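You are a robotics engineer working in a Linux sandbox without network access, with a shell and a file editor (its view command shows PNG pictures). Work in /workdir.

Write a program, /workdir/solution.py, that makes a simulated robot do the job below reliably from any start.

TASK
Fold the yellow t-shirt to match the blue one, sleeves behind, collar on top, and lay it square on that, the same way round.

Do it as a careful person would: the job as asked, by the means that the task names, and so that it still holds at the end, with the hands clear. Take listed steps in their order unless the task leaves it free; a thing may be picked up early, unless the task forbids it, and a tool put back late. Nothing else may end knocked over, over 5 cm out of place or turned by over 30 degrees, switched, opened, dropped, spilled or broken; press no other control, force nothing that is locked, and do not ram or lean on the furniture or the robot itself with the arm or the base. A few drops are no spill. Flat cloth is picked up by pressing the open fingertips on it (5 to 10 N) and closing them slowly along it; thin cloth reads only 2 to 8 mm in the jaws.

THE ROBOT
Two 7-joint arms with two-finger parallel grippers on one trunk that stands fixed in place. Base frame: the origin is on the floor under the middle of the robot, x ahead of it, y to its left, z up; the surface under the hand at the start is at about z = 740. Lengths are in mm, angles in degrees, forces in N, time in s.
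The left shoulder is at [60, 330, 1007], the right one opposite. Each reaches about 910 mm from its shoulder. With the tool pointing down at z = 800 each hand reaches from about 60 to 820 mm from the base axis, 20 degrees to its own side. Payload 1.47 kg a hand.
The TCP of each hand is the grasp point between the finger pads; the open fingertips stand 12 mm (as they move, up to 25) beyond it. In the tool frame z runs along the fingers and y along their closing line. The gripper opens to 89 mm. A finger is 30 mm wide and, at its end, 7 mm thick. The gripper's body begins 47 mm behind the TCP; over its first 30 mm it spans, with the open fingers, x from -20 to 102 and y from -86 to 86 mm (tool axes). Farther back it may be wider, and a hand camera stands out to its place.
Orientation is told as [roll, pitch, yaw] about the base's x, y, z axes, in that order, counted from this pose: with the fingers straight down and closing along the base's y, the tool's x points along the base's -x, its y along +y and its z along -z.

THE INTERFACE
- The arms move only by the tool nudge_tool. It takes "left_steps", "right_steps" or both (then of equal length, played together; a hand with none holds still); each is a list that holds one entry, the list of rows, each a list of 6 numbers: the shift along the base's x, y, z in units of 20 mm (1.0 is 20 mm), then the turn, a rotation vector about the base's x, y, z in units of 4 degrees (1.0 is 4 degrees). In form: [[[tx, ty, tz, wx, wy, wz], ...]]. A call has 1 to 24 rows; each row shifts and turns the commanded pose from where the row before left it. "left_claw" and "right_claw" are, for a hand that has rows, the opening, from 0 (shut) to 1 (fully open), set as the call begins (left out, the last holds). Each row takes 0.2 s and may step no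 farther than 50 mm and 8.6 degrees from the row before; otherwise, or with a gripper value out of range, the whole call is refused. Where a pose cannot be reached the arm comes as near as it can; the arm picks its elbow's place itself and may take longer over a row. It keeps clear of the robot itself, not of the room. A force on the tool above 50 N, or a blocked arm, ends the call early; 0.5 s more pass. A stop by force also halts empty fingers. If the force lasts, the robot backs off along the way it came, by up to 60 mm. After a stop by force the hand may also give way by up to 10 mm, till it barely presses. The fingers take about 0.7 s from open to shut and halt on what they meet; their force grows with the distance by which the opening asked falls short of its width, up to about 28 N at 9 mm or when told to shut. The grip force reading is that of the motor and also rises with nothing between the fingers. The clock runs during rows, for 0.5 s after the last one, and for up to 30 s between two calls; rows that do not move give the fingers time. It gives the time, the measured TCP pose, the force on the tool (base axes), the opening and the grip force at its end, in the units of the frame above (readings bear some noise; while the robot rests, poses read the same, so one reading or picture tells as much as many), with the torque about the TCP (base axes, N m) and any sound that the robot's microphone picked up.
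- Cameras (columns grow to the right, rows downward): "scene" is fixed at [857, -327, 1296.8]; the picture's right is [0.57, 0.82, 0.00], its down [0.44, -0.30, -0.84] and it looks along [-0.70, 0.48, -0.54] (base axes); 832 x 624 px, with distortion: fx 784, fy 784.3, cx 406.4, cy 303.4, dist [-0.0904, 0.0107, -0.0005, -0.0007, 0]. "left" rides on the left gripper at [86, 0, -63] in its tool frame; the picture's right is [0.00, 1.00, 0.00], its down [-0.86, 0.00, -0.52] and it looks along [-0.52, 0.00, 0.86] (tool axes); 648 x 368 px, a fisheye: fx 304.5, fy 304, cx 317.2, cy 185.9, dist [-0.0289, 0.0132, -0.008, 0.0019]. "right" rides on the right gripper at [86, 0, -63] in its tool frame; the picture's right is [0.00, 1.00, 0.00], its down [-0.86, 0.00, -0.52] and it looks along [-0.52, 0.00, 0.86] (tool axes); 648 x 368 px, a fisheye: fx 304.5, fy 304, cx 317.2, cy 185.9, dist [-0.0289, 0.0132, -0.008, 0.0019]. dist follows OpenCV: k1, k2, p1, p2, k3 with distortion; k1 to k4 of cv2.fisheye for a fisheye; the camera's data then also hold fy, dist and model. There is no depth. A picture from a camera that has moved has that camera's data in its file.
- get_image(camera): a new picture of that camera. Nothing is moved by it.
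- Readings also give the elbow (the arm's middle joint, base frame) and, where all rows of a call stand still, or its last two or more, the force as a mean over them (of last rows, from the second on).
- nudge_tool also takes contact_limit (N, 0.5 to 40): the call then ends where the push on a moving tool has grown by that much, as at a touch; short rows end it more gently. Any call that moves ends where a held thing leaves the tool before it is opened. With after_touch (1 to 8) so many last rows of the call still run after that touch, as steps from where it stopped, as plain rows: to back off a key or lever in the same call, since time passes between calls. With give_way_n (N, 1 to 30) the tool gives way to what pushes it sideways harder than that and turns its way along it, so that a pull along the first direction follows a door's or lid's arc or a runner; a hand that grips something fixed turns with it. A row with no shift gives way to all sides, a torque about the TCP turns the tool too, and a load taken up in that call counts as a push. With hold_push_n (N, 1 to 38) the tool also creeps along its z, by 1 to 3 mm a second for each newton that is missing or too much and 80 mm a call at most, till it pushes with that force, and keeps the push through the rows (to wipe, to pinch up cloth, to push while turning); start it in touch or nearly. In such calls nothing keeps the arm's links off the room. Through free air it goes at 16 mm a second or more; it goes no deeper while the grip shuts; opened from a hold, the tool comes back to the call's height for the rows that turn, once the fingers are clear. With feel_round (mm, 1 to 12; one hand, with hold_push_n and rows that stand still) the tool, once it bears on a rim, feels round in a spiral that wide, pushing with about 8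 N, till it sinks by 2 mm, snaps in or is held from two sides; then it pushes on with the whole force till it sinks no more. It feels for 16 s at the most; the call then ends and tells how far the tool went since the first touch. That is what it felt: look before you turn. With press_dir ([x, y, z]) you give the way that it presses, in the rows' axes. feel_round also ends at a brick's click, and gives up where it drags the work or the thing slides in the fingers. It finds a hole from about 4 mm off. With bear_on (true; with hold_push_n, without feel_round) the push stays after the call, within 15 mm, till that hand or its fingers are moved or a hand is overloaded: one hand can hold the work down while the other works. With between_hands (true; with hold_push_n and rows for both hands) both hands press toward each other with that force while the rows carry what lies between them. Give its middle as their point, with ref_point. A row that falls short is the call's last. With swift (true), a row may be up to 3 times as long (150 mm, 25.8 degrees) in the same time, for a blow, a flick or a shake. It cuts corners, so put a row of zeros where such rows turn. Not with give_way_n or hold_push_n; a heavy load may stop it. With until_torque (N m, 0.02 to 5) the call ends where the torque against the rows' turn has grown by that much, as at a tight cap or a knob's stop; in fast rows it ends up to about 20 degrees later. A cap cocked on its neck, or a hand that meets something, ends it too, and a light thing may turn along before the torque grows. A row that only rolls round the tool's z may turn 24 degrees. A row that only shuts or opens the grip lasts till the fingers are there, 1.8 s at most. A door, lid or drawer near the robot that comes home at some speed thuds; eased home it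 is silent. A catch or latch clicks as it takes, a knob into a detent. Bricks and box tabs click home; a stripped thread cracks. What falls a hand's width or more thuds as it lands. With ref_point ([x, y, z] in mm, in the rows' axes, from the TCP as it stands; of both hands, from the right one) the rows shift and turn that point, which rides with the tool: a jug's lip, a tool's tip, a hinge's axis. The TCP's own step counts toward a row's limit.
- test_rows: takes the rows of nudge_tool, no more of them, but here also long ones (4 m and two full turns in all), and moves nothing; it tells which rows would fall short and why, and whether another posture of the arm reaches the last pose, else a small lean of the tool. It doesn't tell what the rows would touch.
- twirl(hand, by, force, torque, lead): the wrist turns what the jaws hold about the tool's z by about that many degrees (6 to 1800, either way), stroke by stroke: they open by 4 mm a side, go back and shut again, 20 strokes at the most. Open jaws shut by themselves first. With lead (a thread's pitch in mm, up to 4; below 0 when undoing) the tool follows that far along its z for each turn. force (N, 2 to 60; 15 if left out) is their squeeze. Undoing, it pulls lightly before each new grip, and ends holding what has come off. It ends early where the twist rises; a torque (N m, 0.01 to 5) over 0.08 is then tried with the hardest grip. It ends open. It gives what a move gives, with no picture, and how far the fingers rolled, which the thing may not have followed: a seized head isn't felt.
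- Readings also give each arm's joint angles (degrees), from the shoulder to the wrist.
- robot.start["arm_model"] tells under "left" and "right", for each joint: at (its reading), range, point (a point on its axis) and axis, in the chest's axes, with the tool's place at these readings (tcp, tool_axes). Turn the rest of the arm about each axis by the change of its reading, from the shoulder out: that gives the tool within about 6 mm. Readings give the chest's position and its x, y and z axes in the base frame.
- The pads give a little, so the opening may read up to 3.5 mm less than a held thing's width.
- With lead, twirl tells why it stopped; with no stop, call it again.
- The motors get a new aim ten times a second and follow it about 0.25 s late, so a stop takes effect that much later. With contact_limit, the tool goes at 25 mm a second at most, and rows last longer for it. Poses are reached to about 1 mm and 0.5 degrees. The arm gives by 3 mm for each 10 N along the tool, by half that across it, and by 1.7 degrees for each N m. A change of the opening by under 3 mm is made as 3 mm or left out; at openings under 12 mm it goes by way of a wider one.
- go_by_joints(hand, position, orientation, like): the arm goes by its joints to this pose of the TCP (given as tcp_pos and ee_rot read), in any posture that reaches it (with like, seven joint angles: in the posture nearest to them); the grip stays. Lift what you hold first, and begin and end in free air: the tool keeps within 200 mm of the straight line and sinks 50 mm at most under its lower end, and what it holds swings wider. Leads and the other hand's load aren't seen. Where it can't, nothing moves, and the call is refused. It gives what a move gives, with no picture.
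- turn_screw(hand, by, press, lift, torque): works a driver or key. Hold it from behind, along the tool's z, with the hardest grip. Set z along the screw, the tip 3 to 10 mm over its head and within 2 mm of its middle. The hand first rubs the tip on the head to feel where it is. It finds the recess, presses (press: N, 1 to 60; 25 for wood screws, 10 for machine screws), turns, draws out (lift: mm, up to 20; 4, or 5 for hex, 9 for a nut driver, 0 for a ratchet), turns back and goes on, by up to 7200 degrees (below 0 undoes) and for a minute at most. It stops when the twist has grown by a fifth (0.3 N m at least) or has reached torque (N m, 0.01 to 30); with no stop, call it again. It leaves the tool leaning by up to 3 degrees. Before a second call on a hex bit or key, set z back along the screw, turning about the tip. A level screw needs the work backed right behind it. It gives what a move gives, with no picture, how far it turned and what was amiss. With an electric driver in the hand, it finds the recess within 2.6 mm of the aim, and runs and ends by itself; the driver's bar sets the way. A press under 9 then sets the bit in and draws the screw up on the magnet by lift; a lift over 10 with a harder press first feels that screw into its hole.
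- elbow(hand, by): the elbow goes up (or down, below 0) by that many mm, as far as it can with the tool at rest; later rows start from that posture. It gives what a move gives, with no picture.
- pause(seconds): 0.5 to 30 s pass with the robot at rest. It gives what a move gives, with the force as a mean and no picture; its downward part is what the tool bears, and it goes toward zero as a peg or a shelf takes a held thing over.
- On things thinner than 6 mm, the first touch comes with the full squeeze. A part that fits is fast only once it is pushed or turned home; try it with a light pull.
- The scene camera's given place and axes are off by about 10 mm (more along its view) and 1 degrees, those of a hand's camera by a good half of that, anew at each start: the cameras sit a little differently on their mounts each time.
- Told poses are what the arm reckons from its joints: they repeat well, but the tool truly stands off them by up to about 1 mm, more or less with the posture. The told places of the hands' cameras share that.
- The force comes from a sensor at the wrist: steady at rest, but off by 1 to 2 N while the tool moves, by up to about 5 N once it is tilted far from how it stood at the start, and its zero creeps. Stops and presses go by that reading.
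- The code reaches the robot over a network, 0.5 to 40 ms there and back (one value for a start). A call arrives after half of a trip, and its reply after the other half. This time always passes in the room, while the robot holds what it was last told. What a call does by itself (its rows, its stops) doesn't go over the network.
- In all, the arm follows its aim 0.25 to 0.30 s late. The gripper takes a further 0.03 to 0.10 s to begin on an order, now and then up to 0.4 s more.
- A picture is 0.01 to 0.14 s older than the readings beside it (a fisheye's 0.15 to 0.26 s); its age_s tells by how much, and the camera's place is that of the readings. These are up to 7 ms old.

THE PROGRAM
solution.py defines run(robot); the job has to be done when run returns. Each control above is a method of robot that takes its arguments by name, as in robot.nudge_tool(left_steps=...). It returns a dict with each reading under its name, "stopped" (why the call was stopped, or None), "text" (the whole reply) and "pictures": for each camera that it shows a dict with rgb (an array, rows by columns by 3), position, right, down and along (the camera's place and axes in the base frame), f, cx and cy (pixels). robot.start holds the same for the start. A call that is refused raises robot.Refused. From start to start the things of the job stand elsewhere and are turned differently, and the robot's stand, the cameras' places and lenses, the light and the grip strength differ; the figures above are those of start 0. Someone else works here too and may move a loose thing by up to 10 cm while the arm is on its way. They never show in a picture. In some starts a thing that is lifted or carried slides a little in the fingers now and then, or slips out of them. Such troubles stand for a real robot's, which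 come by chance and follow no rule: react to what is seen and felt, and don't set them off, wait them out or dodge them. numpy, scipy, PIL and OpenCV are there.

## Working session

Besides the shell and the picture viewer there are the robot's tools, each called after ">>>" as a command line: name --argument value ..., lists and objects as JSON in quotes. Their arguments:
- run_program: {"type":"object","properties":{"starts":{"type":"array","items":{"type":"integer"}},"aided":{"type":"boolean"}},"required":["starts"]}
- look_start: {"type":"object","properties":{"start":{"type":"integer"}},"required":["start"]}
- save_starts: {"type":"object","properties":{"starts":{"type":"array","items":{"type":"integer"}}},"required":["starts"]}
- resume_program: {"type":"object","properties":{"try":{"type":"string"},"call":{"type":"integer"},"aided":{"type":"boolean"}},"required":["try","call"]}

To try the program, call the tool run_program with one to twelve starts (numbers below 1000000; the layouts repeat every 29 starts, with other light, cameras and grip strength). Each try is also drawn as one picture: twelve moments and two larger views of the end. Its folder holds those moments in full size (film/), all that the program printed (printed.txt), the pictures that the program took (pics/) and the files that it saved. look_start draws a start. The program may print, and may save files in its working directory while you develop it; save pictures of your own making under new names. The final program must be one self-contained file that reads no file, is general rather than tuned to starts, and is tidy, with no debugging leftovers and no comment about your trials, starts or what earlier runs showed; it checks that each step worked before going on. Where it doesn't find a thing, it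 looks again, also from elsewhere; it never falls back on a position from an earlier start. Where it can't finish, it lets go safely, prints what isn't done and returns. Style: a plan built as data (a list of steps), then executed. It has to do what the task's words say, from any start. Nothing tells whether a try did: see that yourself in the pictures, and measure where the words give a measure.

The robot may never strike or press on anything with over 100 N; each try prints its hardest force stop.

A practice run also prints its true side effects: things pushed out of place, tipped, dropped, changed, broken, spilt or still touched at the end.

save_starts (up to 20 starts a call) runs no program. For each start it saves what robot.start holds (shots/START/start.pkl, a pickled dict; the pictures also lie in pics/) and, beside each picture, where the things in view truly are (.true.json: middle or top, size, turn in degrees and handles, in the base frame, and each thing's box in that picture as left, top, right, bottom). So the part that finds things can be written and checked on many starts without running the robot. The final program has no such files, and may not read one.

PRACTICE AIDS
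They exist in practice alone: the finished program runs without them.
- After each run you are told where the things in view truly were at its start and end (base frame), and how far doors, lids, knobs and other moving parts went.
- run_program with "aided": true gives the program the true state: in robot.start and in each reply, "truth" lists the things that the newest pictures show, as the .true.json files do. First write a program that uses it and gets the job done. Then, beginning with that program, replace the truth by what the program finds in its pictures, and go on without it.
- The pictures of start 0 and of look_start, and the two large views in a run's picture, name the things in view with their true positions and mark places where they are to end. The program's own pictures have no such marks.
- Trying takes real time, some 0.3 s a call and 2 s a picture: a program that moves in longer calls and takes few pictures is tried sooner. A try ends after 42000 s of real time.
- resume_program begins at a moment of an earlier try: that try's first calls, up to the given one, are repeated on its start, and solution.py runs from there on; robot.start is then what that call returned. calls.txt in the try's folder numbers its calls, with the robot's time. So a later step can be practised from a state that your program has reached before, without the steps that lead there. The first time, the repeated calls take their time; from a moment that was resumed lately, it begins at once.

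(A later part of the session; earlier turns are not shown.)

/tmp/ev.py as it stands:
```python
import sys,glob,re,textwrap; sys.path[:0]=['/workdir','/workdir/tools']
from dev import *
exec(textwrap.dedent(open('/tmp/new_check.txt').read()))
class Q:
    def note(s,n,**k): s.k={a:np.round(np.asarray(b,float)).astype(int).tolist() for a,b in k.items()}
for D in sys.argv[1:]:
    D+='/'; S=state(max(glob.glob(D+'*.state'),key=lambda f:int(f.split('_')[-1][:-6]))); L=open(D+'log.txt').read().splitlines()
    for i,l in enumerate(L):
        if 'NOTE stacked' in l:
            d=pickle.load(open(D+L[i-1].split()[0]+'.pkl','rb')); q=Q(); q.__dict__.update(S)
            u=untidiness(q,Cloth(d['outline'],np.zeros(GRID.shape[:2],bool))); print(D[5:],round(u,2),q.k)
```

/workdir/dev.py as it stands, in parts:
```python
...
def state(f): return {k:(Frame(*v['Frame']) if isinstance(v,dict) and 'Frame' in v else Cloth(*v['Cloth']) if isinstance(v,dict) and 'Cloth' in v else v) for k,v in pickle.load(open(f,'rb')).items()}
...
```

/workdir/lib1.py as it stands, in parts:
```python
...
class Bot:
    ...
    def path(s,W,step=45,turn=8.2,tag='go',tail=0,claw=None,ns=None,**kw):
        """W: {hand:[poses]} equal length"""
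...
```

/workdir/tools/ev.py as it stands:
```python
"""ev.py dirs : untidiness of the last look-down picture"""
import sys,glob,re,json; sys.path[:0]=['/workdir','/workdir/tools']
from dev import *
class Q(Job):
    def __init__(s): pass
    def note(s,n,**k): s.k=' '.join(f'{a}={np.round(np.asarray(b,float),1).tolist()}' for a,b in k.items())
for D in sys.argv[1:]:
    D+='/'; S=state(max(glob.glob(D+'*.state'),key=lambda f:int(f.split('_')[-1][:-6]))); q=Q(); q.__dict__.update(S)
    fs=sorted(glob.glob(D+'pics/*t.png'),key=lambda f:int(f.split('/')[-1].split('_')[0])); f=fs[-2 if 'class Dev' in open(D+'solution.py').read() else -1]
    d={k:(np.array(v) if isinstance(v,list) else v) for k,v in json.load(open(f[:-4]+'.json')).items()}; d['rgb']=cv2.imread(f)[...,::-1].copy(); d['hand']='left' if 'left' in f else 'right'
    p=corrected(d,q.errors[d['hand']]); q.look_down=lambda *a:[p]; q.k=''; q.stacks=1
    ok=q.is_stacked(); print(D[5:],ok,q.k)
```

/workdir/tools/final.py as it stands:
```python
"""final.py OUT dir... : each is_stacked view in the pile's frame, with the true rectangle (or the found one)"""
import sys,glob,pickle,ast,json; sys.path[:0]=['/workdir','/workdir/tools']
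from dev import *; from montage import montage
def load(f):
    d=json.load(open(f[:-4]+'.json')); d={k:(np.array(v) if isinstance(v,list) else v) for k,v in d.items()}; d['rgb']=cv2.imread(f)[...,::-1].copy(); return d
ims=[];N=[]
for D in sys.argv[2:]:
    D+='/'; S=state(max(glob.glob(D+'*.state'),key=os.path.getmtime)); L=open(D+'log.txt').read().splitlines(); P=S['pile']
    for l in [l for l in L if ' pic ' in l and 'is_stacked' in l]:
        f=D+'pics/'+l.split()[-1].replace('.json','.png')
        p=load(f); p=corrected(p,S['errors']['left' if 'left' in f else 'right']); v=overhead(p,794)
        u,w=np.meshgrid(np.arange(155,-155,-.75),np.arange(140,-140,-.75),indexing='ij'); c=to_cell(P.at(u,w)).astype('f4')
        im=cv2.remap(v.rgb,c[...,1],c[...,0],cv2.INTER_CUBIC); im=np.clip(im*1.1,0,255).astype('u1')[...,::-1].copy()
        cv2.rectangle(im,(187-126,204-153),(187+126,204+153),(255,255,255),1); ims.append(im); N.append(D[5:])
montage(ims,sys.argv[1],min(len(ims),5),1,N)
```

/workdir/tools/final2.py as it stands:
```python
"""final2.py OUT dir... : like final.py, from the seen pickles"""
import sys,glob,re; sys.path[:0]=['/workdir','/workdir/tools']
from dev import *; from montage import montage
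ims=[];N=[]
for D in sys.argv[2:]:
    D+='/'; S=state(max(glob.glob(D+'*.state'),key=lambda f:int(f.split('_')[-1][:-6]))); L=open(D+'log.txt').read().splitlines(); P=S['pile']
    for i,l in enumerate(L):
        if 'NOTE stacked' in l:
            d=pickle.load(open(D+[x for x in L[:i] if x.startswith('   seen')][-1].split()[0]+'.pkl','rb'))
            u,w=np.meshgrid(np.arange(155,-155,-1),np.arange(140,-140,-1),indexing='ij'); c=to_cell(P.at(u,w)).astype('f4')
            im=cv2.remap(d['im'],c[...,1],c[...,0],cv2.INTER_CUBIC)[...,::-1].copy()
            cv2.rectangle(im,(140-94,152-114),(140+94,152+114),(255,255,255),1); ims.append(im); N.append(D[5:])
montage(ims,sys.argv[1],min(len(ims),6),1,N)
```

View /tmp/f.png

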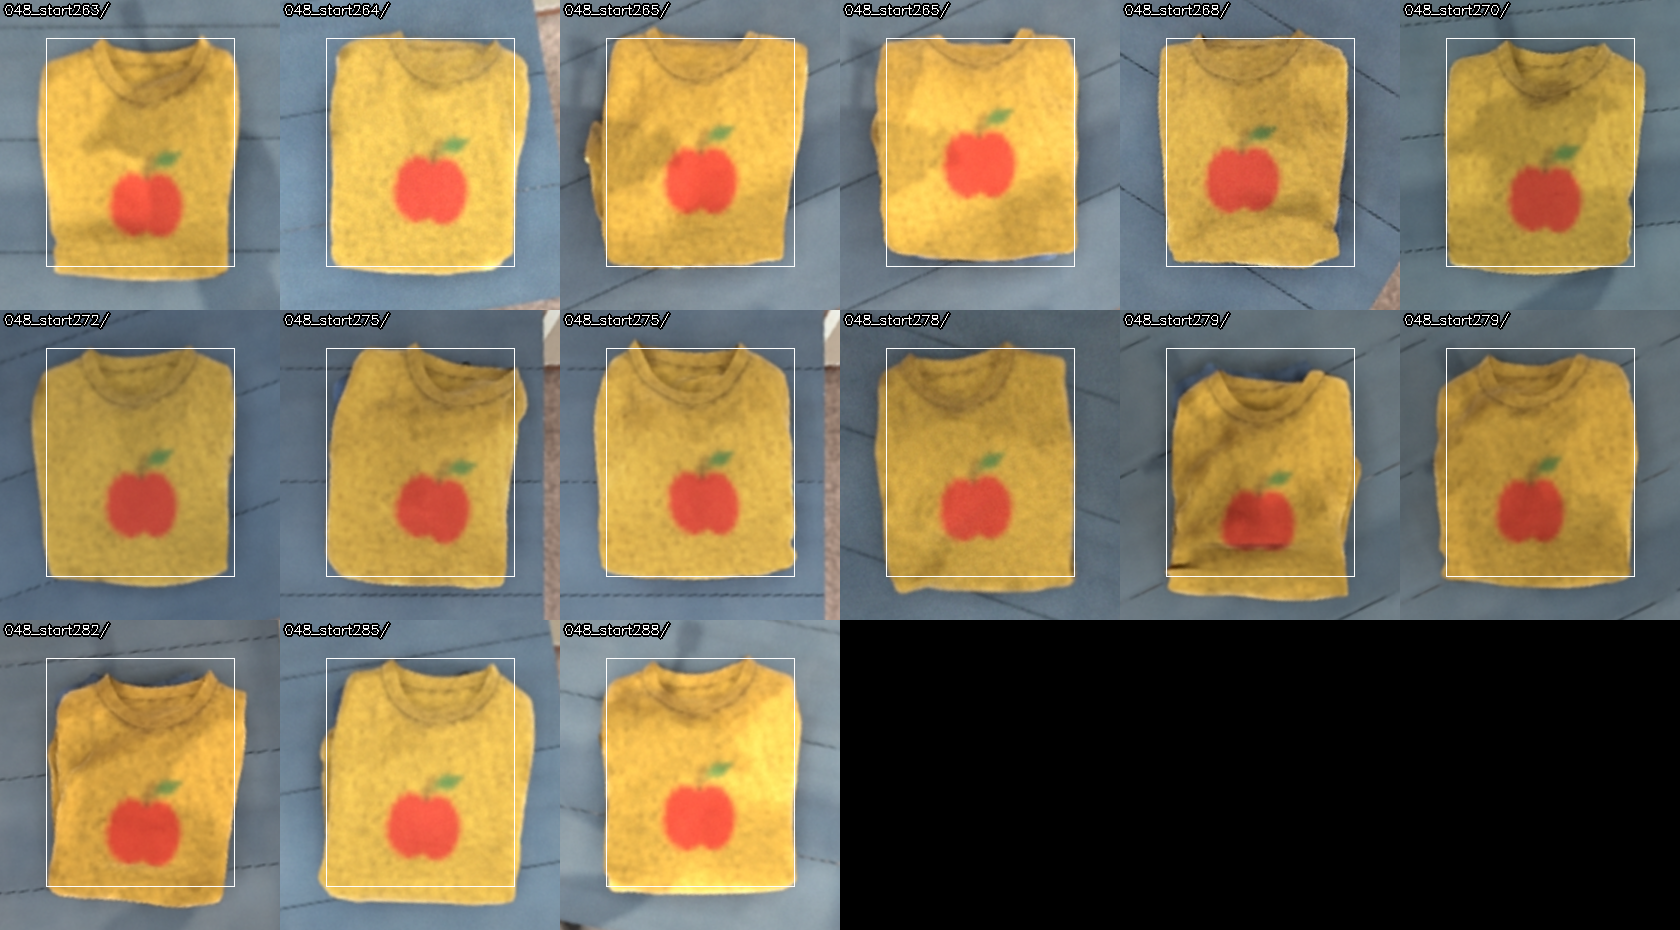

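>>> run_program --starts '[290,291,295,296,298,300,302,303,305,306,309,310]'

```text
start 290: the program ran to its end; ended at 2016 s after 905 calls; force stops 0; side effects: none; picture: runs/049_start290/film.png
truly, at the start (base frame, mm): yellow t-shirt middle [525.0, 89.0, 766.0], its own corners (two of the hem, then the upper outer ends) [[541.0, 79.0, 741.0], [518.0, 142.0, 741.0], [503.0, 181.0, 745.0], [577.0, 5.0, 741.0]], the middle of its top edge [545.0, 202.0, 741.0], 24% lying open; folded blue t-shirt middle [552.0, -238.0, 771.0], turned -116.0 degrees; folded green t-shirt middle [561.0, -234.0, 750.0], turned -119.0 degrees
truly, at the end (base frame, mm): yellow t-shirt middle [531.0, -229.0, 798.0], its own corners (two of the hem, then the upper outer ends) [[620.0, -212.0, 783.0], [554.0, -307.0, 789.0], [544.0, -273.0, 798.0], [603.0, -226.0, 793.0]], the middle of its top edge [639.0, -286.0, 783.0], 29% lying open; folded blue t-shirt middle [553.0, -238.0, 771.0], turned -116.0 degrees; folded green t-shirt middle [561.0, -234.0, 750.0], turned -119.0 degrees
not neat enough: creases
not neat enough: jutting
not neat enough: creases
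The yellow shirt lies folded on the blue one.

start 291: the program ran to its end; ended at 2809 s after 1290 calls; force stops 0; side effects: none; picture: runs/049_start291/film.png
truly, at the start (base frame, mm): yellow t-shirt middle [490.0, 69.0, 766.0], its own corners (two of the hem, then the upper outer ends) [[509.0, 69.0, 741.0], [456.0, 110.0, 741.0], [422.0, 135.0, 745.0], [579.0, 26.0, 741.0]], the middle of its top edge [446.0, 175.0, 741.0], 24% lying open; folded blue t-shirt middle [507.0, -228.0, 771.0], turned -117.0 degrees; folded green t-shirt middle [516.0, -224.0, 750.0], turned -120.0 degrees
truly, at the end (base frame, mm): yellow t-shirt middle [489.0, -219.0, 797.0], its own corners (two of the hem, then the upper outer ends) [[593.0, -232.0, 787.0], [528.0, -290.0, 790.0], [493.0, -285.0, 803.0], [506.0, -229.0, 800.0]], the middle of its top edge [596.0, -265.0, 783.0], 29% lying open; folded blue t-shirt middle [507.0, -228.0, 771.0], turned -118.0 degrees; folded green t-shirt middle [516.0, -224.0, 750.0], turned -120.0 degrees
not neat enough: jutting, collar, creases
spread the shirt face down: the right hand has no hold of the cloth
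The yellow shirt lies folded on the blue one.

start 295: the program ran to its end; ended at 869 s after 402 calls; force stops 0; side effects: none; picture: runs/049_start295/film.png
truly, at the start (base frame, mm): yellow t-shirt middle [474.0, 136.0, 766.0], its own corners (two of the hem, then the upper outer ends) [[493.0, 132.0, 741.0], [451.0, 184.0, 741.0], [425.0, 217.0, 745.0], [550.0, 72.0, 741.0]], the middle of its top edge [458.0, 250.0, 741.0], 24% lying open; folded blue t-shirt middle [463.0, -223.0, 771.0], turned -98.0 degrees; folded green t-shirt middle [473.0, -227.0, 750.0], turned -101.0 degrees
truly, at the end (base frame, mm): yellow t-shirt middle [442.0, -214.0, 796.0], its own corners (two of the hem, then the upper outer ends) [[531.0, -144.0, 783.0], [513.0, -260.0, 783.0], [484.0, -200.0, 794.0], [487.0, -247.0, 798.0]], the middle of its top edge [564.0, -246.0, 783.0], 30% lying open; folded blue t-shirt middle [463.0, -224.0, 771.0], turned -99.0 degrees; folded green t-shirt middle [473.0, -227.0, 750.0], turned -101.0 degrees
not neat enough: size
The yellow shirt lies folded on the blue one.

start 296: the program ran to its end; ended at 435 s after 201 calls; force stops 0; side effects: none; picture: runs/049_start296/film.png
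truly, at the start (base frame, mm): yellow t-shirt middle [609.0, 119.0, 766.0], its own corners (two of the hem, then the upper outer ends) [[628.0, 121.0, 741.0], [574.0, 159.0, 741.0], [539.0, 183.0, 745.0], [699.0, 79.0, 741.0]], the middle of its top edge [562.0, 224.0, 741.0], 24% lying open; folded blue t-shirt middle [638.0, -191.0, 771.0], turned -62.0 degrees; folded green t-shirt middle [644.0, -187.0, 750.0], turned -65.0 degrees
truly, at the end (base frame, mm): yellow t-shirt middle [632.0, -192.0, 797.0], its own corners (two of the hem, then the upper outer ends) [[659.0, -100.0, 785.0], [721.0, -215.0, 789.0], [664.0, -178.0, 784.0], [692.0, -178.0, 800.0]], the middle of its top edge [734.0, -121.0, 781.0], 31% lying open
The yellow shirt lies folded on the blue one.

start 298: the program ran to its end; ended at 411 s after 193 calls; force stops 0; side effects: none; picture: runs/049_start298/film.png
truly, at the start (base frame, mm): yellow t-shirt middle [493.0, -56.0, 766.0], its own corners (two of the hem, then the upper outer ends) [[510.0, -62.0, 741.0], [475.0, -5.0, 741.0], [453.0, 30.0, 745.0], [560.0, -128.0, 741.0]], the middle of its top edge [490.0, 59.0, 741.0], 24% lying open; folded blue t-shirt middle [494.0, -379.0, 771.0], turned -87.0 degrees; folded green t-shirt middle [506.0, -373.0, 750.0], turned -89.0 degrees
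truly, at the end (base frame, mm): yellow t-shirt middle [478.0, -378.0, 798.0], its own corners (two of the hem, then the upper outer ends) [[550.0, -315.0, 788.0], [546.0, -423.0, 785.0], [532.0, -390.0, 785.0], [499.0, -392.0, 801.0]], the middle of its top edge [602.0, -364.0, 783.0], 29% lying open; folded blue t-shirt middle [494.0, -379.0, 771.0], turned -87.0 degrees; folded green t-shirt middle [506.0, -373.0, 750.0], turned -89.0 degrees
The yellow shirt lies folded on the blue one.

start 300: the program ran to its end; ended at 409 s after 186 calls; force stops 0; side effects: none; picture: runs/049_start300/film.png
truly, at the start (base frame, mm): yellow t-shirt middle [461.0, 65.0, 766.0], its own corners (two of the hem, then the upper outer ends) [[476.0, 53.0, 741.0], [460.0, 118.0, 741.0], [449.0, 159.0, 745.0], [504.0, -24.0, 741.0]], the middle of its top edge [493.0, 175.0, 741.0], 24% lying open; folded blue t-shirt middle [559.0, -288.0, 771.0], turned -95.0 degrees; folded green t-shirt middle [569.0, -290.0, 750.0], turned -98.0 degrees
truly, at the end (base frame, mm): yellow t-shirt middle [556.0, -290.0, 797.0], its own corners (two of the hem, then the upper outer ends) [[622.0, -251.0, 787.0], [598.0, -356.0, 785.0], [601.0, -330.0, 792.0], [617.0, -261.0, 789.0]], the middle of its top edge [676.0, -317.0, 773.0], 30% lying open; folded blue t-shirt middle [559.0, -288.0, 771.0], turned -95.0 degrees; folded green t-shirt middle [569.0, -290.0, 750.0], turned -98.0 degrees
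The yellow shirt lies folded on the blue one.

start 302: the program ran to its end; ended at 415 s after 191 calls; force stops 0; side effects: none; picture: runs/049_start302/film.png
truly, at the start (base frame, mm): yellow t-shirt middle [495.0, -65.0, 766.0], its own corners (two of the hem, then the upper outer ends) [[512.0, -73.0, 741.0], [480.0, -14.0, 741.0], [460.0, 23.0, 745.0], [558.0, -141.0, 741.0]], the middle of its top edge [499.0, 49.0, 741.0], 24% lying open; folded blue t-shirt middle [446.0, -332.0, 771.0], turned -105.0 degrees; folded green t-shirt middle [455.0, -332.0, 750.0], turned -108.0 degrees
truly, at the end (base frame, mm): yellow t-shirt middle [430.0, -330.0, 798.0], its own corners (two of the hem, then the upper outer ends) [[509.0, -298.0, 785.0], [489.0, -385.0, 788.0], [460.0, -389.0, 794.0], [476.0, -303.0, 798.0]], the middle of its top edge [549.0, -372.0, 783.0], 28% lying open; folded blue t-shirt middle [446.0, -332.0, 771.0], turned -105.0 degrees; folded green t-shirt middle [455.0, -332.0, 750.0], turned -108.0 degrees
The yellow shirt lies folded on the blue one.

start 303: the program ran to its end; ended at 410 s after 187 calls; force stops 0; side effects: none; picture: runs/049_start303/film.png
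truly, at the start (base frame, mm): yellow t-shirt middle [453.0, 136.0, 766.0], its own corners (two of the hem, then the upper outer ends) [[472.0, 135.0, 741.0], [422.0, 179.0, 741.0], [390.0, 207.0, 745.0], [538.0, 86.0, 741.0]], the middle of its top edge [418.0, 245.0, 741.0], 24% lying open; folded blue t-shirt middle [544.0, -167.0, 771.0], turned -111.0 degrees; folded green t-shirt middle [553.0, -163.0, 750.0], turned -114.0 degrees
truly, at the end (base frame, mm): yellow t-shirt middle [528.0, -170.0, 795.0], its own corners (two of the hem, then the upper outer ends) [[619.0, -159.0, 785.0], [575.0, -247.0, 786.0], [543.0, -221.0, 794.0], [560.0, -212.0, 798.0]], the middle of its top edge [639.0, -219.0, 783.0], 30% lying open
The yellow shirt lies folded on the blue one.

start 305: the program ran to its end; ended at 416 s after 186 calls; force stops 0; side effects: none; picture: runs/049_start305/film.png
truly, at the start (base frame, mm): yellow t-shirt middle [610.0, 197.0, 766.0], its own corners (two of the hem, then the upper outer ends) [[628.0, 191.0, 741.0], [592.0, 247.0, 741.0], [568.0, 282.0, 745.0], [679.0, 127.0, 741.0]], the middle of its top edge [605.0, 312.0, 741.0], 24% lying open; folded blue t-shirt middle [571.0, -156.0, 771.0], turned -72.0 degrees; folded green t-shirt middle [580.0, -145.0, 750.0], turned -74.0 degrees
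truly, at the end (base frame, mm): yellow t-shirt middle [565.0, -155.0, 796.0], its own corners (two of the hem, then the upper outer ends) [[610.0, -56.0, 787.0], [638.0, -180.0, 793.0], [611.0, -176.0, 801.0], [597.0, -86.0, 788.0]], the middle of its top edge [685.0, -117.0, 776.0], 31% lying open
The yellow shirt lies folded on the blue one.

start 306: the program ran to its end; ended at 415 s after 194 calls; force stops 0; side effects: none; picture: runs/049_start306/film.png
truly, at the start (base frame, mm): yellow t-shirt middle [507.0, -21.0, 766.0], its own corners (two of the hem, then the upper outer ends) [[522.0, -32.0, 741.0], [504.0, 32.0, 741.0], [493.0, 73.0, 745.0], [551.0, -109.0, 741.0]], the middle of its top edge [537.0, 90.0, 741.0], 24% lying open; folded blue t-shirt middle [598.0, -318.0, 771.0], turned -92.0 degrees; folded green t-shirt middle [608.0, -317.0, 750.0], turned -94.0 degrees
truly, at the end (base frame, mm): yellow t-shirt middle [586.0, -319.0, 796.0], its own corners (two of the hem, then the upper outer ends) [[660.0, -287.0, 788.0], [660.0, -363.0, 786.0], [629.0, -353.0, 796.0], [618.0, -288.0, 806.0]], the middle of its top edge [704.0, -332.0, 783.0], 28% lying open; folded blue t-shirt middle [598.0, -318.0, 771.0], turned -92.0 degrees; folded green t-shirt middle [608.0, -317.0, 750.0], turned -94.0 degrees
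The yellow shirt lies folded on the blue one.

start 309: the program ran to its end; ended at 1604 s after 724 calls; force stops 0; side effects: none; picture: runs/049_start309/film.png
truly, at the start (base frame, mm): yellow t-shirt middle [397.0, 72.0, 766.0], its own corners (two of the hem, then the upper outer ends) [[413.0, 60.0, 741.0], [396.0, 125.0, 741.0], [385.0, 166.0, 745.0], [441.0, -17.0, 741.0]], the middle of its top edge [429.0, 182.0, 741.0], 24% lying open; folded blue t-shirt middle [476.0, -143.0, 771.0], turned -79.0 degrees; folded green t-shirt middle [486.0, -131.0, 750.0], turned -81.0 degrees
truly, at the end (base frame, mm): yellow t-shirt middle [466.0, -177.0, 798.0], its own corners (two of the hem, then the upper outer ends) [[541.0, -119.0, 786.0], [538.0, -220.0, 792.0], [481.0, -185.0, 802.0], [526.0, -140.0, 786.0]], the middle of its top edge [581.0, -153.0, 783.0], 29% lying open
not neat enough: taper
not neat enough: edges, size, jutting, taper, collar
fold the other side in: the right hand has no hold of the cloth
not neat enough: size
fold the other side in: the right hand has no hold of the cloth
The yellow shirt lies folded on the blue one.

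start 310: the program ran to its end; ended at 413 s after 192 calls; force stops 0; side effects: none; picture: runs/049_start310/film.png
truly, at the start (base frame, mm): yellow t-shirt middle [479.0, -66.0, 766.0], its own corners (two of the hem, then the upper outer ends) [[497.0, -72.0, 741.0], [460.0, -17.0, 741.0], [436.0, 18.0, 745.0], [550.0, -135.0, 741.0]], the middle of its top edge [471.0, 48.0, 741.0], 24% lying open; folded blue t-shirt middle [434.0, -356.0, 771.0], turned -114.0 degrees; folded green t-shirt middle [443.0, -351.0, 750.0], turned -116.0 degrees
truly, at the end (base frame, mm): yellow t-shirt middle [412.0, -344.0, 796.0], its own corners (two of the hem, then the upper outer ends) [[516.0, -347.0, 791.0], [471.0, -432.0, 786.0], [431.0, -402.0, 794.0], [447.0, -320.0, 791.0]], the middle of its top edge [519.0, -394.0, 783.0], 27% lying open; folded blue t-shirt middle [434.0, -356.0, 771.0], turned -114.0 degrees; folded green t-shirt middle [443.0, -351.0, 750.0], turned -116.0 degrees
The yellow shirt lies folded on the blue one.
```

```bash
cd /workdir; ls -d runs/049_* | OMP_NUM_THREADS=1 xargs -P2 -n1 python3 tools/replay.py 2>&1 | tail -40;  python3 tools/final2.py /tmp/f.png runs/049_* ; python3 tools/ev.py runs/049_*; for d in runs/049_*; do echo $d $(grep "NOTE edges" $d/log.txt | tail -1); done
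```

```text
not neat enough: creases
not neat enough: jutting
not neat enough: creases
runs/049_start290 0012340001200000012340000123400012345
not neat enough: size
runs/049_start295 0012340000012345
not neat enough: jutting, collar, creases
runs/049_start291 001234000000000000000000000000000000000000000012345
runs/049_start296 0012345
runs/049_start298 0012345
runs/049_start300 0012345
runs/049_start302 0012345
runs/049_start303 0012345
runs/049_start305 0012345
runs/049_start306 0012345
runs/049_start310 0012345
not neat enough: taper
not neat enough: edges, size, jutting, taper, collar
not neat enough: size
runs/049_start309 001234000123400012234000122345
not neat enough: creases
049_start290/ False edges=11.4 size=7.4 jutting=5.2 taper=10.0 slant=0.3 collar=12.0 creases=8.1 bare blue=0.0
049_start291/ True edges=12.0 size=7.2 jutting=5.2 taper=18.0 slant=4.3 collar=16.0 creases=5.0 bare blue=0.0
049_start295/ True edges=10.4 size=12.3 jutting=5.3 taper=20.0 slant=2.7 collar=2.0 creases=5.0 bare blue=0.0
049_start296/ True edges=12.2 size=12.5 jutting=5.5 taper=25.0 slant=2.4 collar=14.0 creases=5.6 bare blue=0.0
049_start298/ True edges=3.0 size=4.4 jutting=7.0 taper=11.0 slant=1.2 collar=6.0 creases=5.0 bare blue=0.0
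049_start300/ True edges=7.8 size=12.0 jutting=3.4 taper=13.0 slant=2.1 collar=16.0 creases=5.6 bare blue=0.0
049_start302/ True edges=7.4 size=15.0 jutting=2.3 taper=8.0 slant=1.1 collar=10.0 creases=6.4 bare blue=0.0
049_start303/ True edges=13.5 size=6.6 jutting=3.3 taper=27.0 slant=2.9 collar=2.0 creases=5.2 bare blue=0.0
049_start305/ True edges=4.5 size=7.6 jutting=5.2 taper=23.0 slant=0.2 collar=6.0 creases=5.1 bare blue=0.0
049_start306/ True edges=6.8 size=13.1 jutting=2.3 taper=11.0 slant=3.2 collar=6.0 creases=5.7 bare blue=0.0
049_start309/ True edges=5.5 size=6.8 jutting=5.2 taper=16.0 slant=1.4 collar=8.0 creases=7.8 bare blue=0.0
049_start310/ True edges=15.3 size=17.4 jutting=2.9 taper=27.0 slant=0.8 collar=0.0 creases=5.7 bare blue=0.0
runs/049_start290 NOTE edges edges=[[-4, 3], [11, 1]] size=[7, 4] median=-2
runs/049_start291 NOTE edges edges=[[-12, 4], [9, -4]] size=[-3, -1] median=-7
runs/049_start295 NOTE edges edges=[[-3, 10], [5, 2]] size=[2, 12] median=1
runs/049_start296 NOTE edges edges=[[4, 12], [-4, 0]] size=[0, 13] median=4
runs/049_start298 NOTE edges edges=[[3, 3], [1, -2]] size=[4, 1] median=-4
runs/049_start300 NOTE edges edges=[[4, -6], [-8, 3]] size=[-3, -3] median=-12
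runs/049_start302 NOTE edges edges=[[-3, -7], [0, -5]] size=[-3, -12] median=-15
runs/049_start303 NOTE edges edges=[[-1, -7], [2, 14]] size=[1, 7] median=-6
runs/049_start305 NOTE edges edges=[[4, 3], [-4, 5]] size=[0, 8] median=-4
runs/049_start306 NOTE edges edges=[[-2, -7], [-4, 4]] size=[-6, -3] median=-13
runs/049_start309 NOTE edges edges=[[-6, 4], [2, 3]] size=[-4, 7] median=-2
runs/049_start310 NOTE edges edges=[[-15, -3], [9, -2]] size=[-6, -5] median=-17
```

View /tmp/f.png

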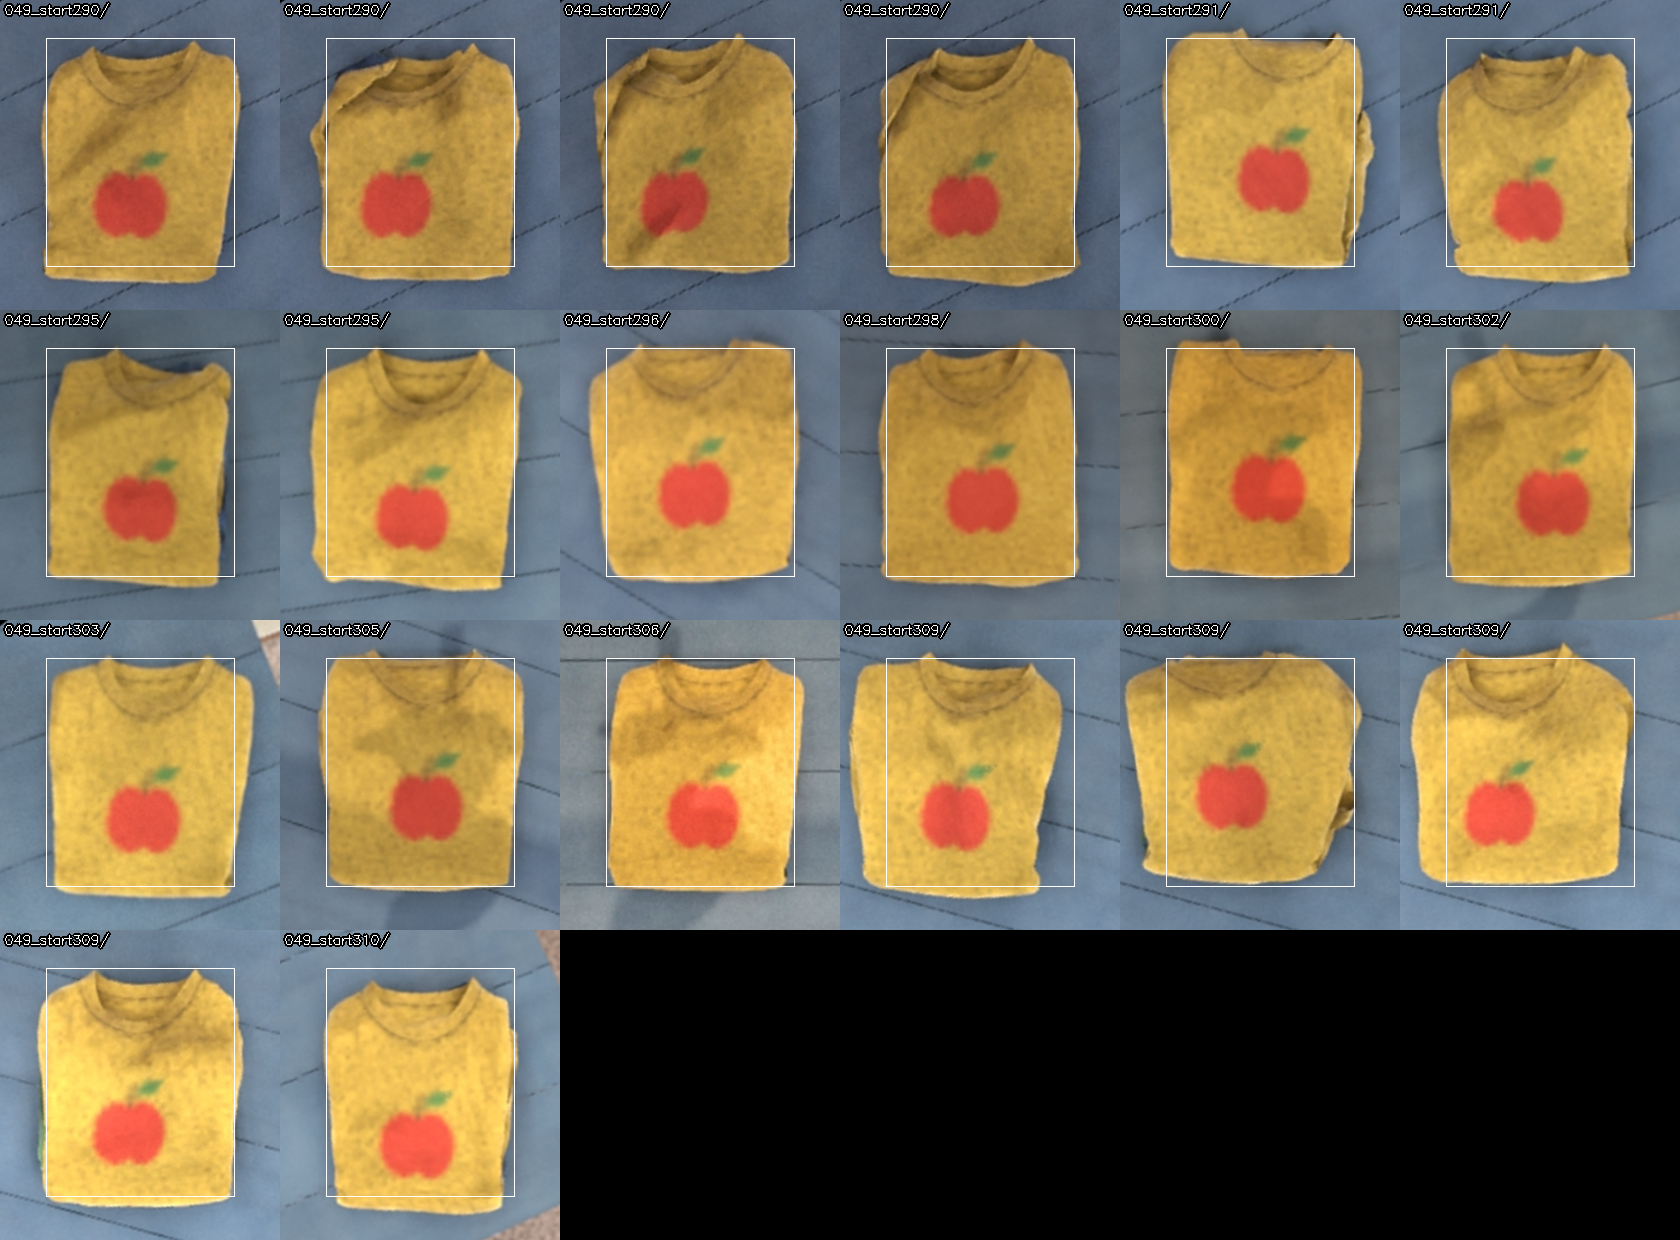

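```bash
cd /workdir && cat tools/story.py; python3 tools/story.py /tmp/s.png 9 0.3 runs/049_start291; python3 -c "
import cv2;print(cv2.imread('/tmp/s.png').shape)"; grep -v "seen" runs/049_start291/log.txt | grep -i "NOTE\|STAGE" | cut -c1-160 | sed -n 14,60p
```

```text
"""story.py OUT cols scale dir[:first_stage_line[:last]]... : the view after every attempt, labelled with the action"""
import sys,re; sys.path[:0]=['/workdir','/workdir/tools']
from seen import *
ims=[];N=[];cols=int(sys.argv[2])
for a in sys.argv[4:]:
    a=a.split(':'); items=[]; stacked=False; act='start'; last=None; grips=[]
    for l in open(a[0]+'/log.txt'):
        m=re.search(r'\] (\w+)/(\w+)',l)
        if m and m[1] in('fold_side','fold_hem','stack') and m[2]!='survey': act=m[1]
        elif m and m[1]=='spread' and m[2] not in('find_pile',): act=m[2]
        if 'press_and_close' in l: g=[np.array(x.split()[:2],float) for x in l.split('|')[1:3] if int(x.split()[2])<830]; grips=g
        m=re.match(r'\s+seen(\d+)',l)
        if m and not stacked: last=m[1]
        stacked='is_stacked' in l or ('TRUE' in l and stacked) if l.strip() else False
        if l.startswith('STAGE') or l.startswith('table'):
            if items: items[-1][2]=grips; items[-1][1]+=' >'+act
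            items.append([last,l.split()[-1] if l.startswith('STAGE') else '',[]]); grips=[]
    items=items[int(a[1]) if len(a)>1 else 0:int(a[2]) if len(a)>2 else None]
    for k,lab,g in items:
        f=f'{a[0]}/seen{k}.pkl'; im,l=draw(f,290); o=pickle.load(open(f,'rb'))['outline']; c=(o.min(0)+o.max(0))/2
        for q in g: cv2.drawMarker(im,tuple(int(v) for v in (im.shape[0]/2-(q-c)/CELL)[::-1]),(255,0,255),cv2.MARKER_CROSS,16,2)
        ims.append(im); N.append(l[4:l.index(' A')]+l[l.index(' @'):]+' '+lab)
    while len(ims)%cols: ims.append(ims[0]*0); N.append('')
montage(ims,sys.argv[1],cols,float(sys.argv[3]),N)
(696, 1044, 3)
   NOTE stacked edges=14 size=13 jutting=15 taper=26 slant=0 collar=20 creases=8 bare blue=0
   NOTE packet frame=[510.0, -231.0]@-31.7 local=[103, -342] fold=[406, 395, 400] widths=[[0, 0, 0, 0], [0, 0, 0, 0]] hem=[100, 100, 100]
STAGE 4 -> 0
   NOTE spread frame=[606.0, -6.0]@143.6 collar=116 side=142 sleeves=[110, 66] end=[342, 322, 244]
STAGE 0 -> 0
   NOTE spread frame=[444.0, 376.0]@-81.1 collar=26 side=30 sleeves=[145, 123] end=[393, 332, 357]
STAGE 0 -> 0
   NOTE spread frame=[521.0, -86.0]@91.7 collar=21 side=34 sleeves=[199, 115] end=[397, 439, 413]
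STAGE 0 -> 0
   NOTE spread frame=[765.0, 178.0]@-171.3 collar=24 side=30 sleeves=[179, 123] end=[380, 426, 411]
STAGE 0 -> 0
   NOTE spread frame=[356.0, 109.0]@1.4 collar=5 side=5 sleeves=[167, 164] end=[418, 416, 418]
STAGE 0 -> 0
   NOTE spread frame=[345.0, 132.0]@1.0 collar=7 side=4 sleeves=[195, 161] end=[409, 415, 419]
STAGE 0 -> 0
   NOTE spread frame=[353.0, 123.0]@0.6 collar=10 side=15 sleeves=[184, 170] end=[397, 410, 410]
STAGE 0 -> 0
   NOTE spread frame=[309.0, 294.0]@-18.3 collar=10 side=34 sleeves=[158, 238] end=[418, 407, 364]
STAGE 0 -> 0
   NOTE spread frame=[391.0, 197.0]@-11.2 collar=8 side=35 sleeves=[173, 223] end=[414, 392, 363]
STAGE 0 -> 0
   NOTE spread frame=[374.0, 202.0]@-8.6 collar=5 side=38 sleeves=[180, 213] end=[408, 386, 362]
STAGE 0 -> 0
   NOTE spread frame=[382.0, 213.0]@-9.8 collar=16 side=39 sleeves=[176, 208] end=[405, 382, 360]
STAGE 0 -> 0
   NOTE spread frame=[390.0, 186.0]@-8.7 collar=13 side=39 sleeves=[176, 207] end=[406, 383, 361]
STAGE 0 -> 0
   NOTE spread frame=[308.0, 146.0]@11.4 collar=13 side=45 sleeves=[175, 177] end=[354, 403, 414]
STAGE 0 -> 0
   NOTE spread frame=[752.0, 386.0]@-114.8 collar=37 side=37 sleeves=[119, 147] end=[351, 363, 395]
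STAGE 0 -> 0
   NOTE spread frame=[326.0, 154.0]@6.5 collar=24 side=48 sleeves=[156, 98] end=[373, 363, 345]
STAGE 0 -> 0
   NOTE spread frame=[741.0, -17.0]@121.0 collar=27 side=67 sleeves=[143, 172] end=[370, 368, 395]
STAGE 0 -> 0
   NOTE spread frame=[340.0, 58.0]@22.9 collar=18 side=54 sleeves=[236, 142] end=[344, 376, 416]
STAGE 0 -> 0
   NOTE spread frame=[688.0, 238.0]@161.9 collar=61 side=65 sleeves=[86, 28] end=[0, 351, 0]
STAGE 0 -> 0
   NOTE spread frame=[779.0, 367.0]@-111.2 collar=45 side=58 sleeves=[80, 132] end=[349, 395, 387]
STAGE 0 -> 0
   NOTE spread frame=[663.0, 357.0]@-92.9 collar=21 side=52 sleeves=[145, 170] end=[339, 330, 366]
STAGE 0 -> 0
   NOTE spread frame=[465.0, 303.0]@-88.1 collar=52 side=50 sleeves=[183, 165] end=[344, 351, 362]
STAGE 0 -> 0
   NOTE spread frame=[348.0, 133.0]@-1.9 collar=5 side=17 sleeves=[214, 203] end=[400, 423, 421]
STAGE 0 -> 0
```

```bash
cd /workdir && python3 tools/story.py /tmp/s.png 8 0.6 runs/049_start291:6:48; python3 tools/story.py /tmp/s2.png 8 0.6 runs/049_start309; python3 - <<'E'
import sys,glob; sys.path[:0]=['/workdir','/workdir/tools']
from dev import *
for f in sorted(glob.glob('runs/049_start309/*.state'),key=lambda f:int(f.split('_')[-1][:-6])):
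    S=state(f); print(f.split('/')[-1],np.round(S['pile'].origin),round(S['pile'].angle,1),S['work'])
E
```

```text
s0_0.state [ 472. -143.] 11.7 Frame(origin=array([314., 180.]), angle=0)
s0_1.state [ 473. -143.] 11.1 Frame(origin=array([314., 180.]), angle=0)
s1_2.state [ 473. -144.] 12.0 Frame(origin=array([314., 180.]), angle=0)
s2_3.state [ 473. -144.] 12.0 Frame(origin=array([314., 180.]), angle=0)
s3_4.state [ 473. -144.] 12.0 Frame(origin=array([314., 180.]), angle=0)
s4_5.state [ 473. -144.] 12.0 Frame(origin=array([314., 180.]), angle=0)
s0_6.state [ 472. -143.] 11.6 Frame(origin=array([314., 180.]), angle=0)
s0_7.state [ 472. -143.] 11.6 Frame(origin=array([314., 180.]), angle=0)
s0_8.state [ 472. -144.] 11.4 Frame(origin=array([314., 180.]), angle=0)
s1_9.state [ 473. -144.] 11.6 Frame(origin=array([314., 180.]), angle=0)
s2_10.state [ 473. -144.] 11.6 Frame(origin=array([314., 180.]), angle=0)
s3_11.state [ 473. -144.] 11.6 Frame(origin=array([314., 180.]), angle=0)
s4_12.state [ 473. -144.] 11.6 Frame(origin=array([314., 180.]), angle=0)
s0_13.state [ 473. -143.] 11.0 Frame(origin=array([314., 180.]), angle=0)
s0_14.state [ 473. -143.] 11.0 Frame(origin=array([314., 180.]), angle=0)
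s0_15.state [ 472. -144.] 11.3 Frame(origin=array([314., 180.]), angle=0)
s1_16.state [ 473. -144.] 11.2 Frame(origin=array([314., 180.]), angle=0)
s2_17.state [ 473. -144.] 11.2 Frame(origin=array([314., 180.]), angle=0)
s2_18.state [ 473. -144.] 11.2 Frame(origin=array([314., 180.]), angle=0)
s3_19.state [ 473. -144.] 11.2 Frame(origin=array([314., 180.]), angle=0)
s4_20.state [ 473. -144.] 11.2 Frame(origin=array([314., 180.]), angle=0)
s0_21.state [ 477. -156.] 13.8 Frame(origin=array([314., 180.]), angle=0)
s0_22.state [ 477. -156.] 13.8 Frame(origin=array([314., 160.]), angle=5)
s0_23.state [ 477. -156.] 16.5 Frame(origin=array([314., 160.]), angle=5)
s1_24.state [ 478. -156.] 16.9 Frame(origin=array([314., 160.]), angle=5)
s2_25.state [ 478. -156.] 16.9 Frame(origin=array([314., 160.]), angle=5)
s2_26.state [ 478. -156.] 16.9 Frame(origin=array([314., 160.]), angle=5)
s3_27.state [ 478. -156.] 16.9 Frame(origin=array([314., 160.]), angle=5)
s4_28.state [ 478. -156.] 16.9 Frame(origin=array([314., 160.]), angle=5)
s5_29.state [ 479. -173.] 15.1 Frame(origin=array([314., 160.]), angle=5)
```

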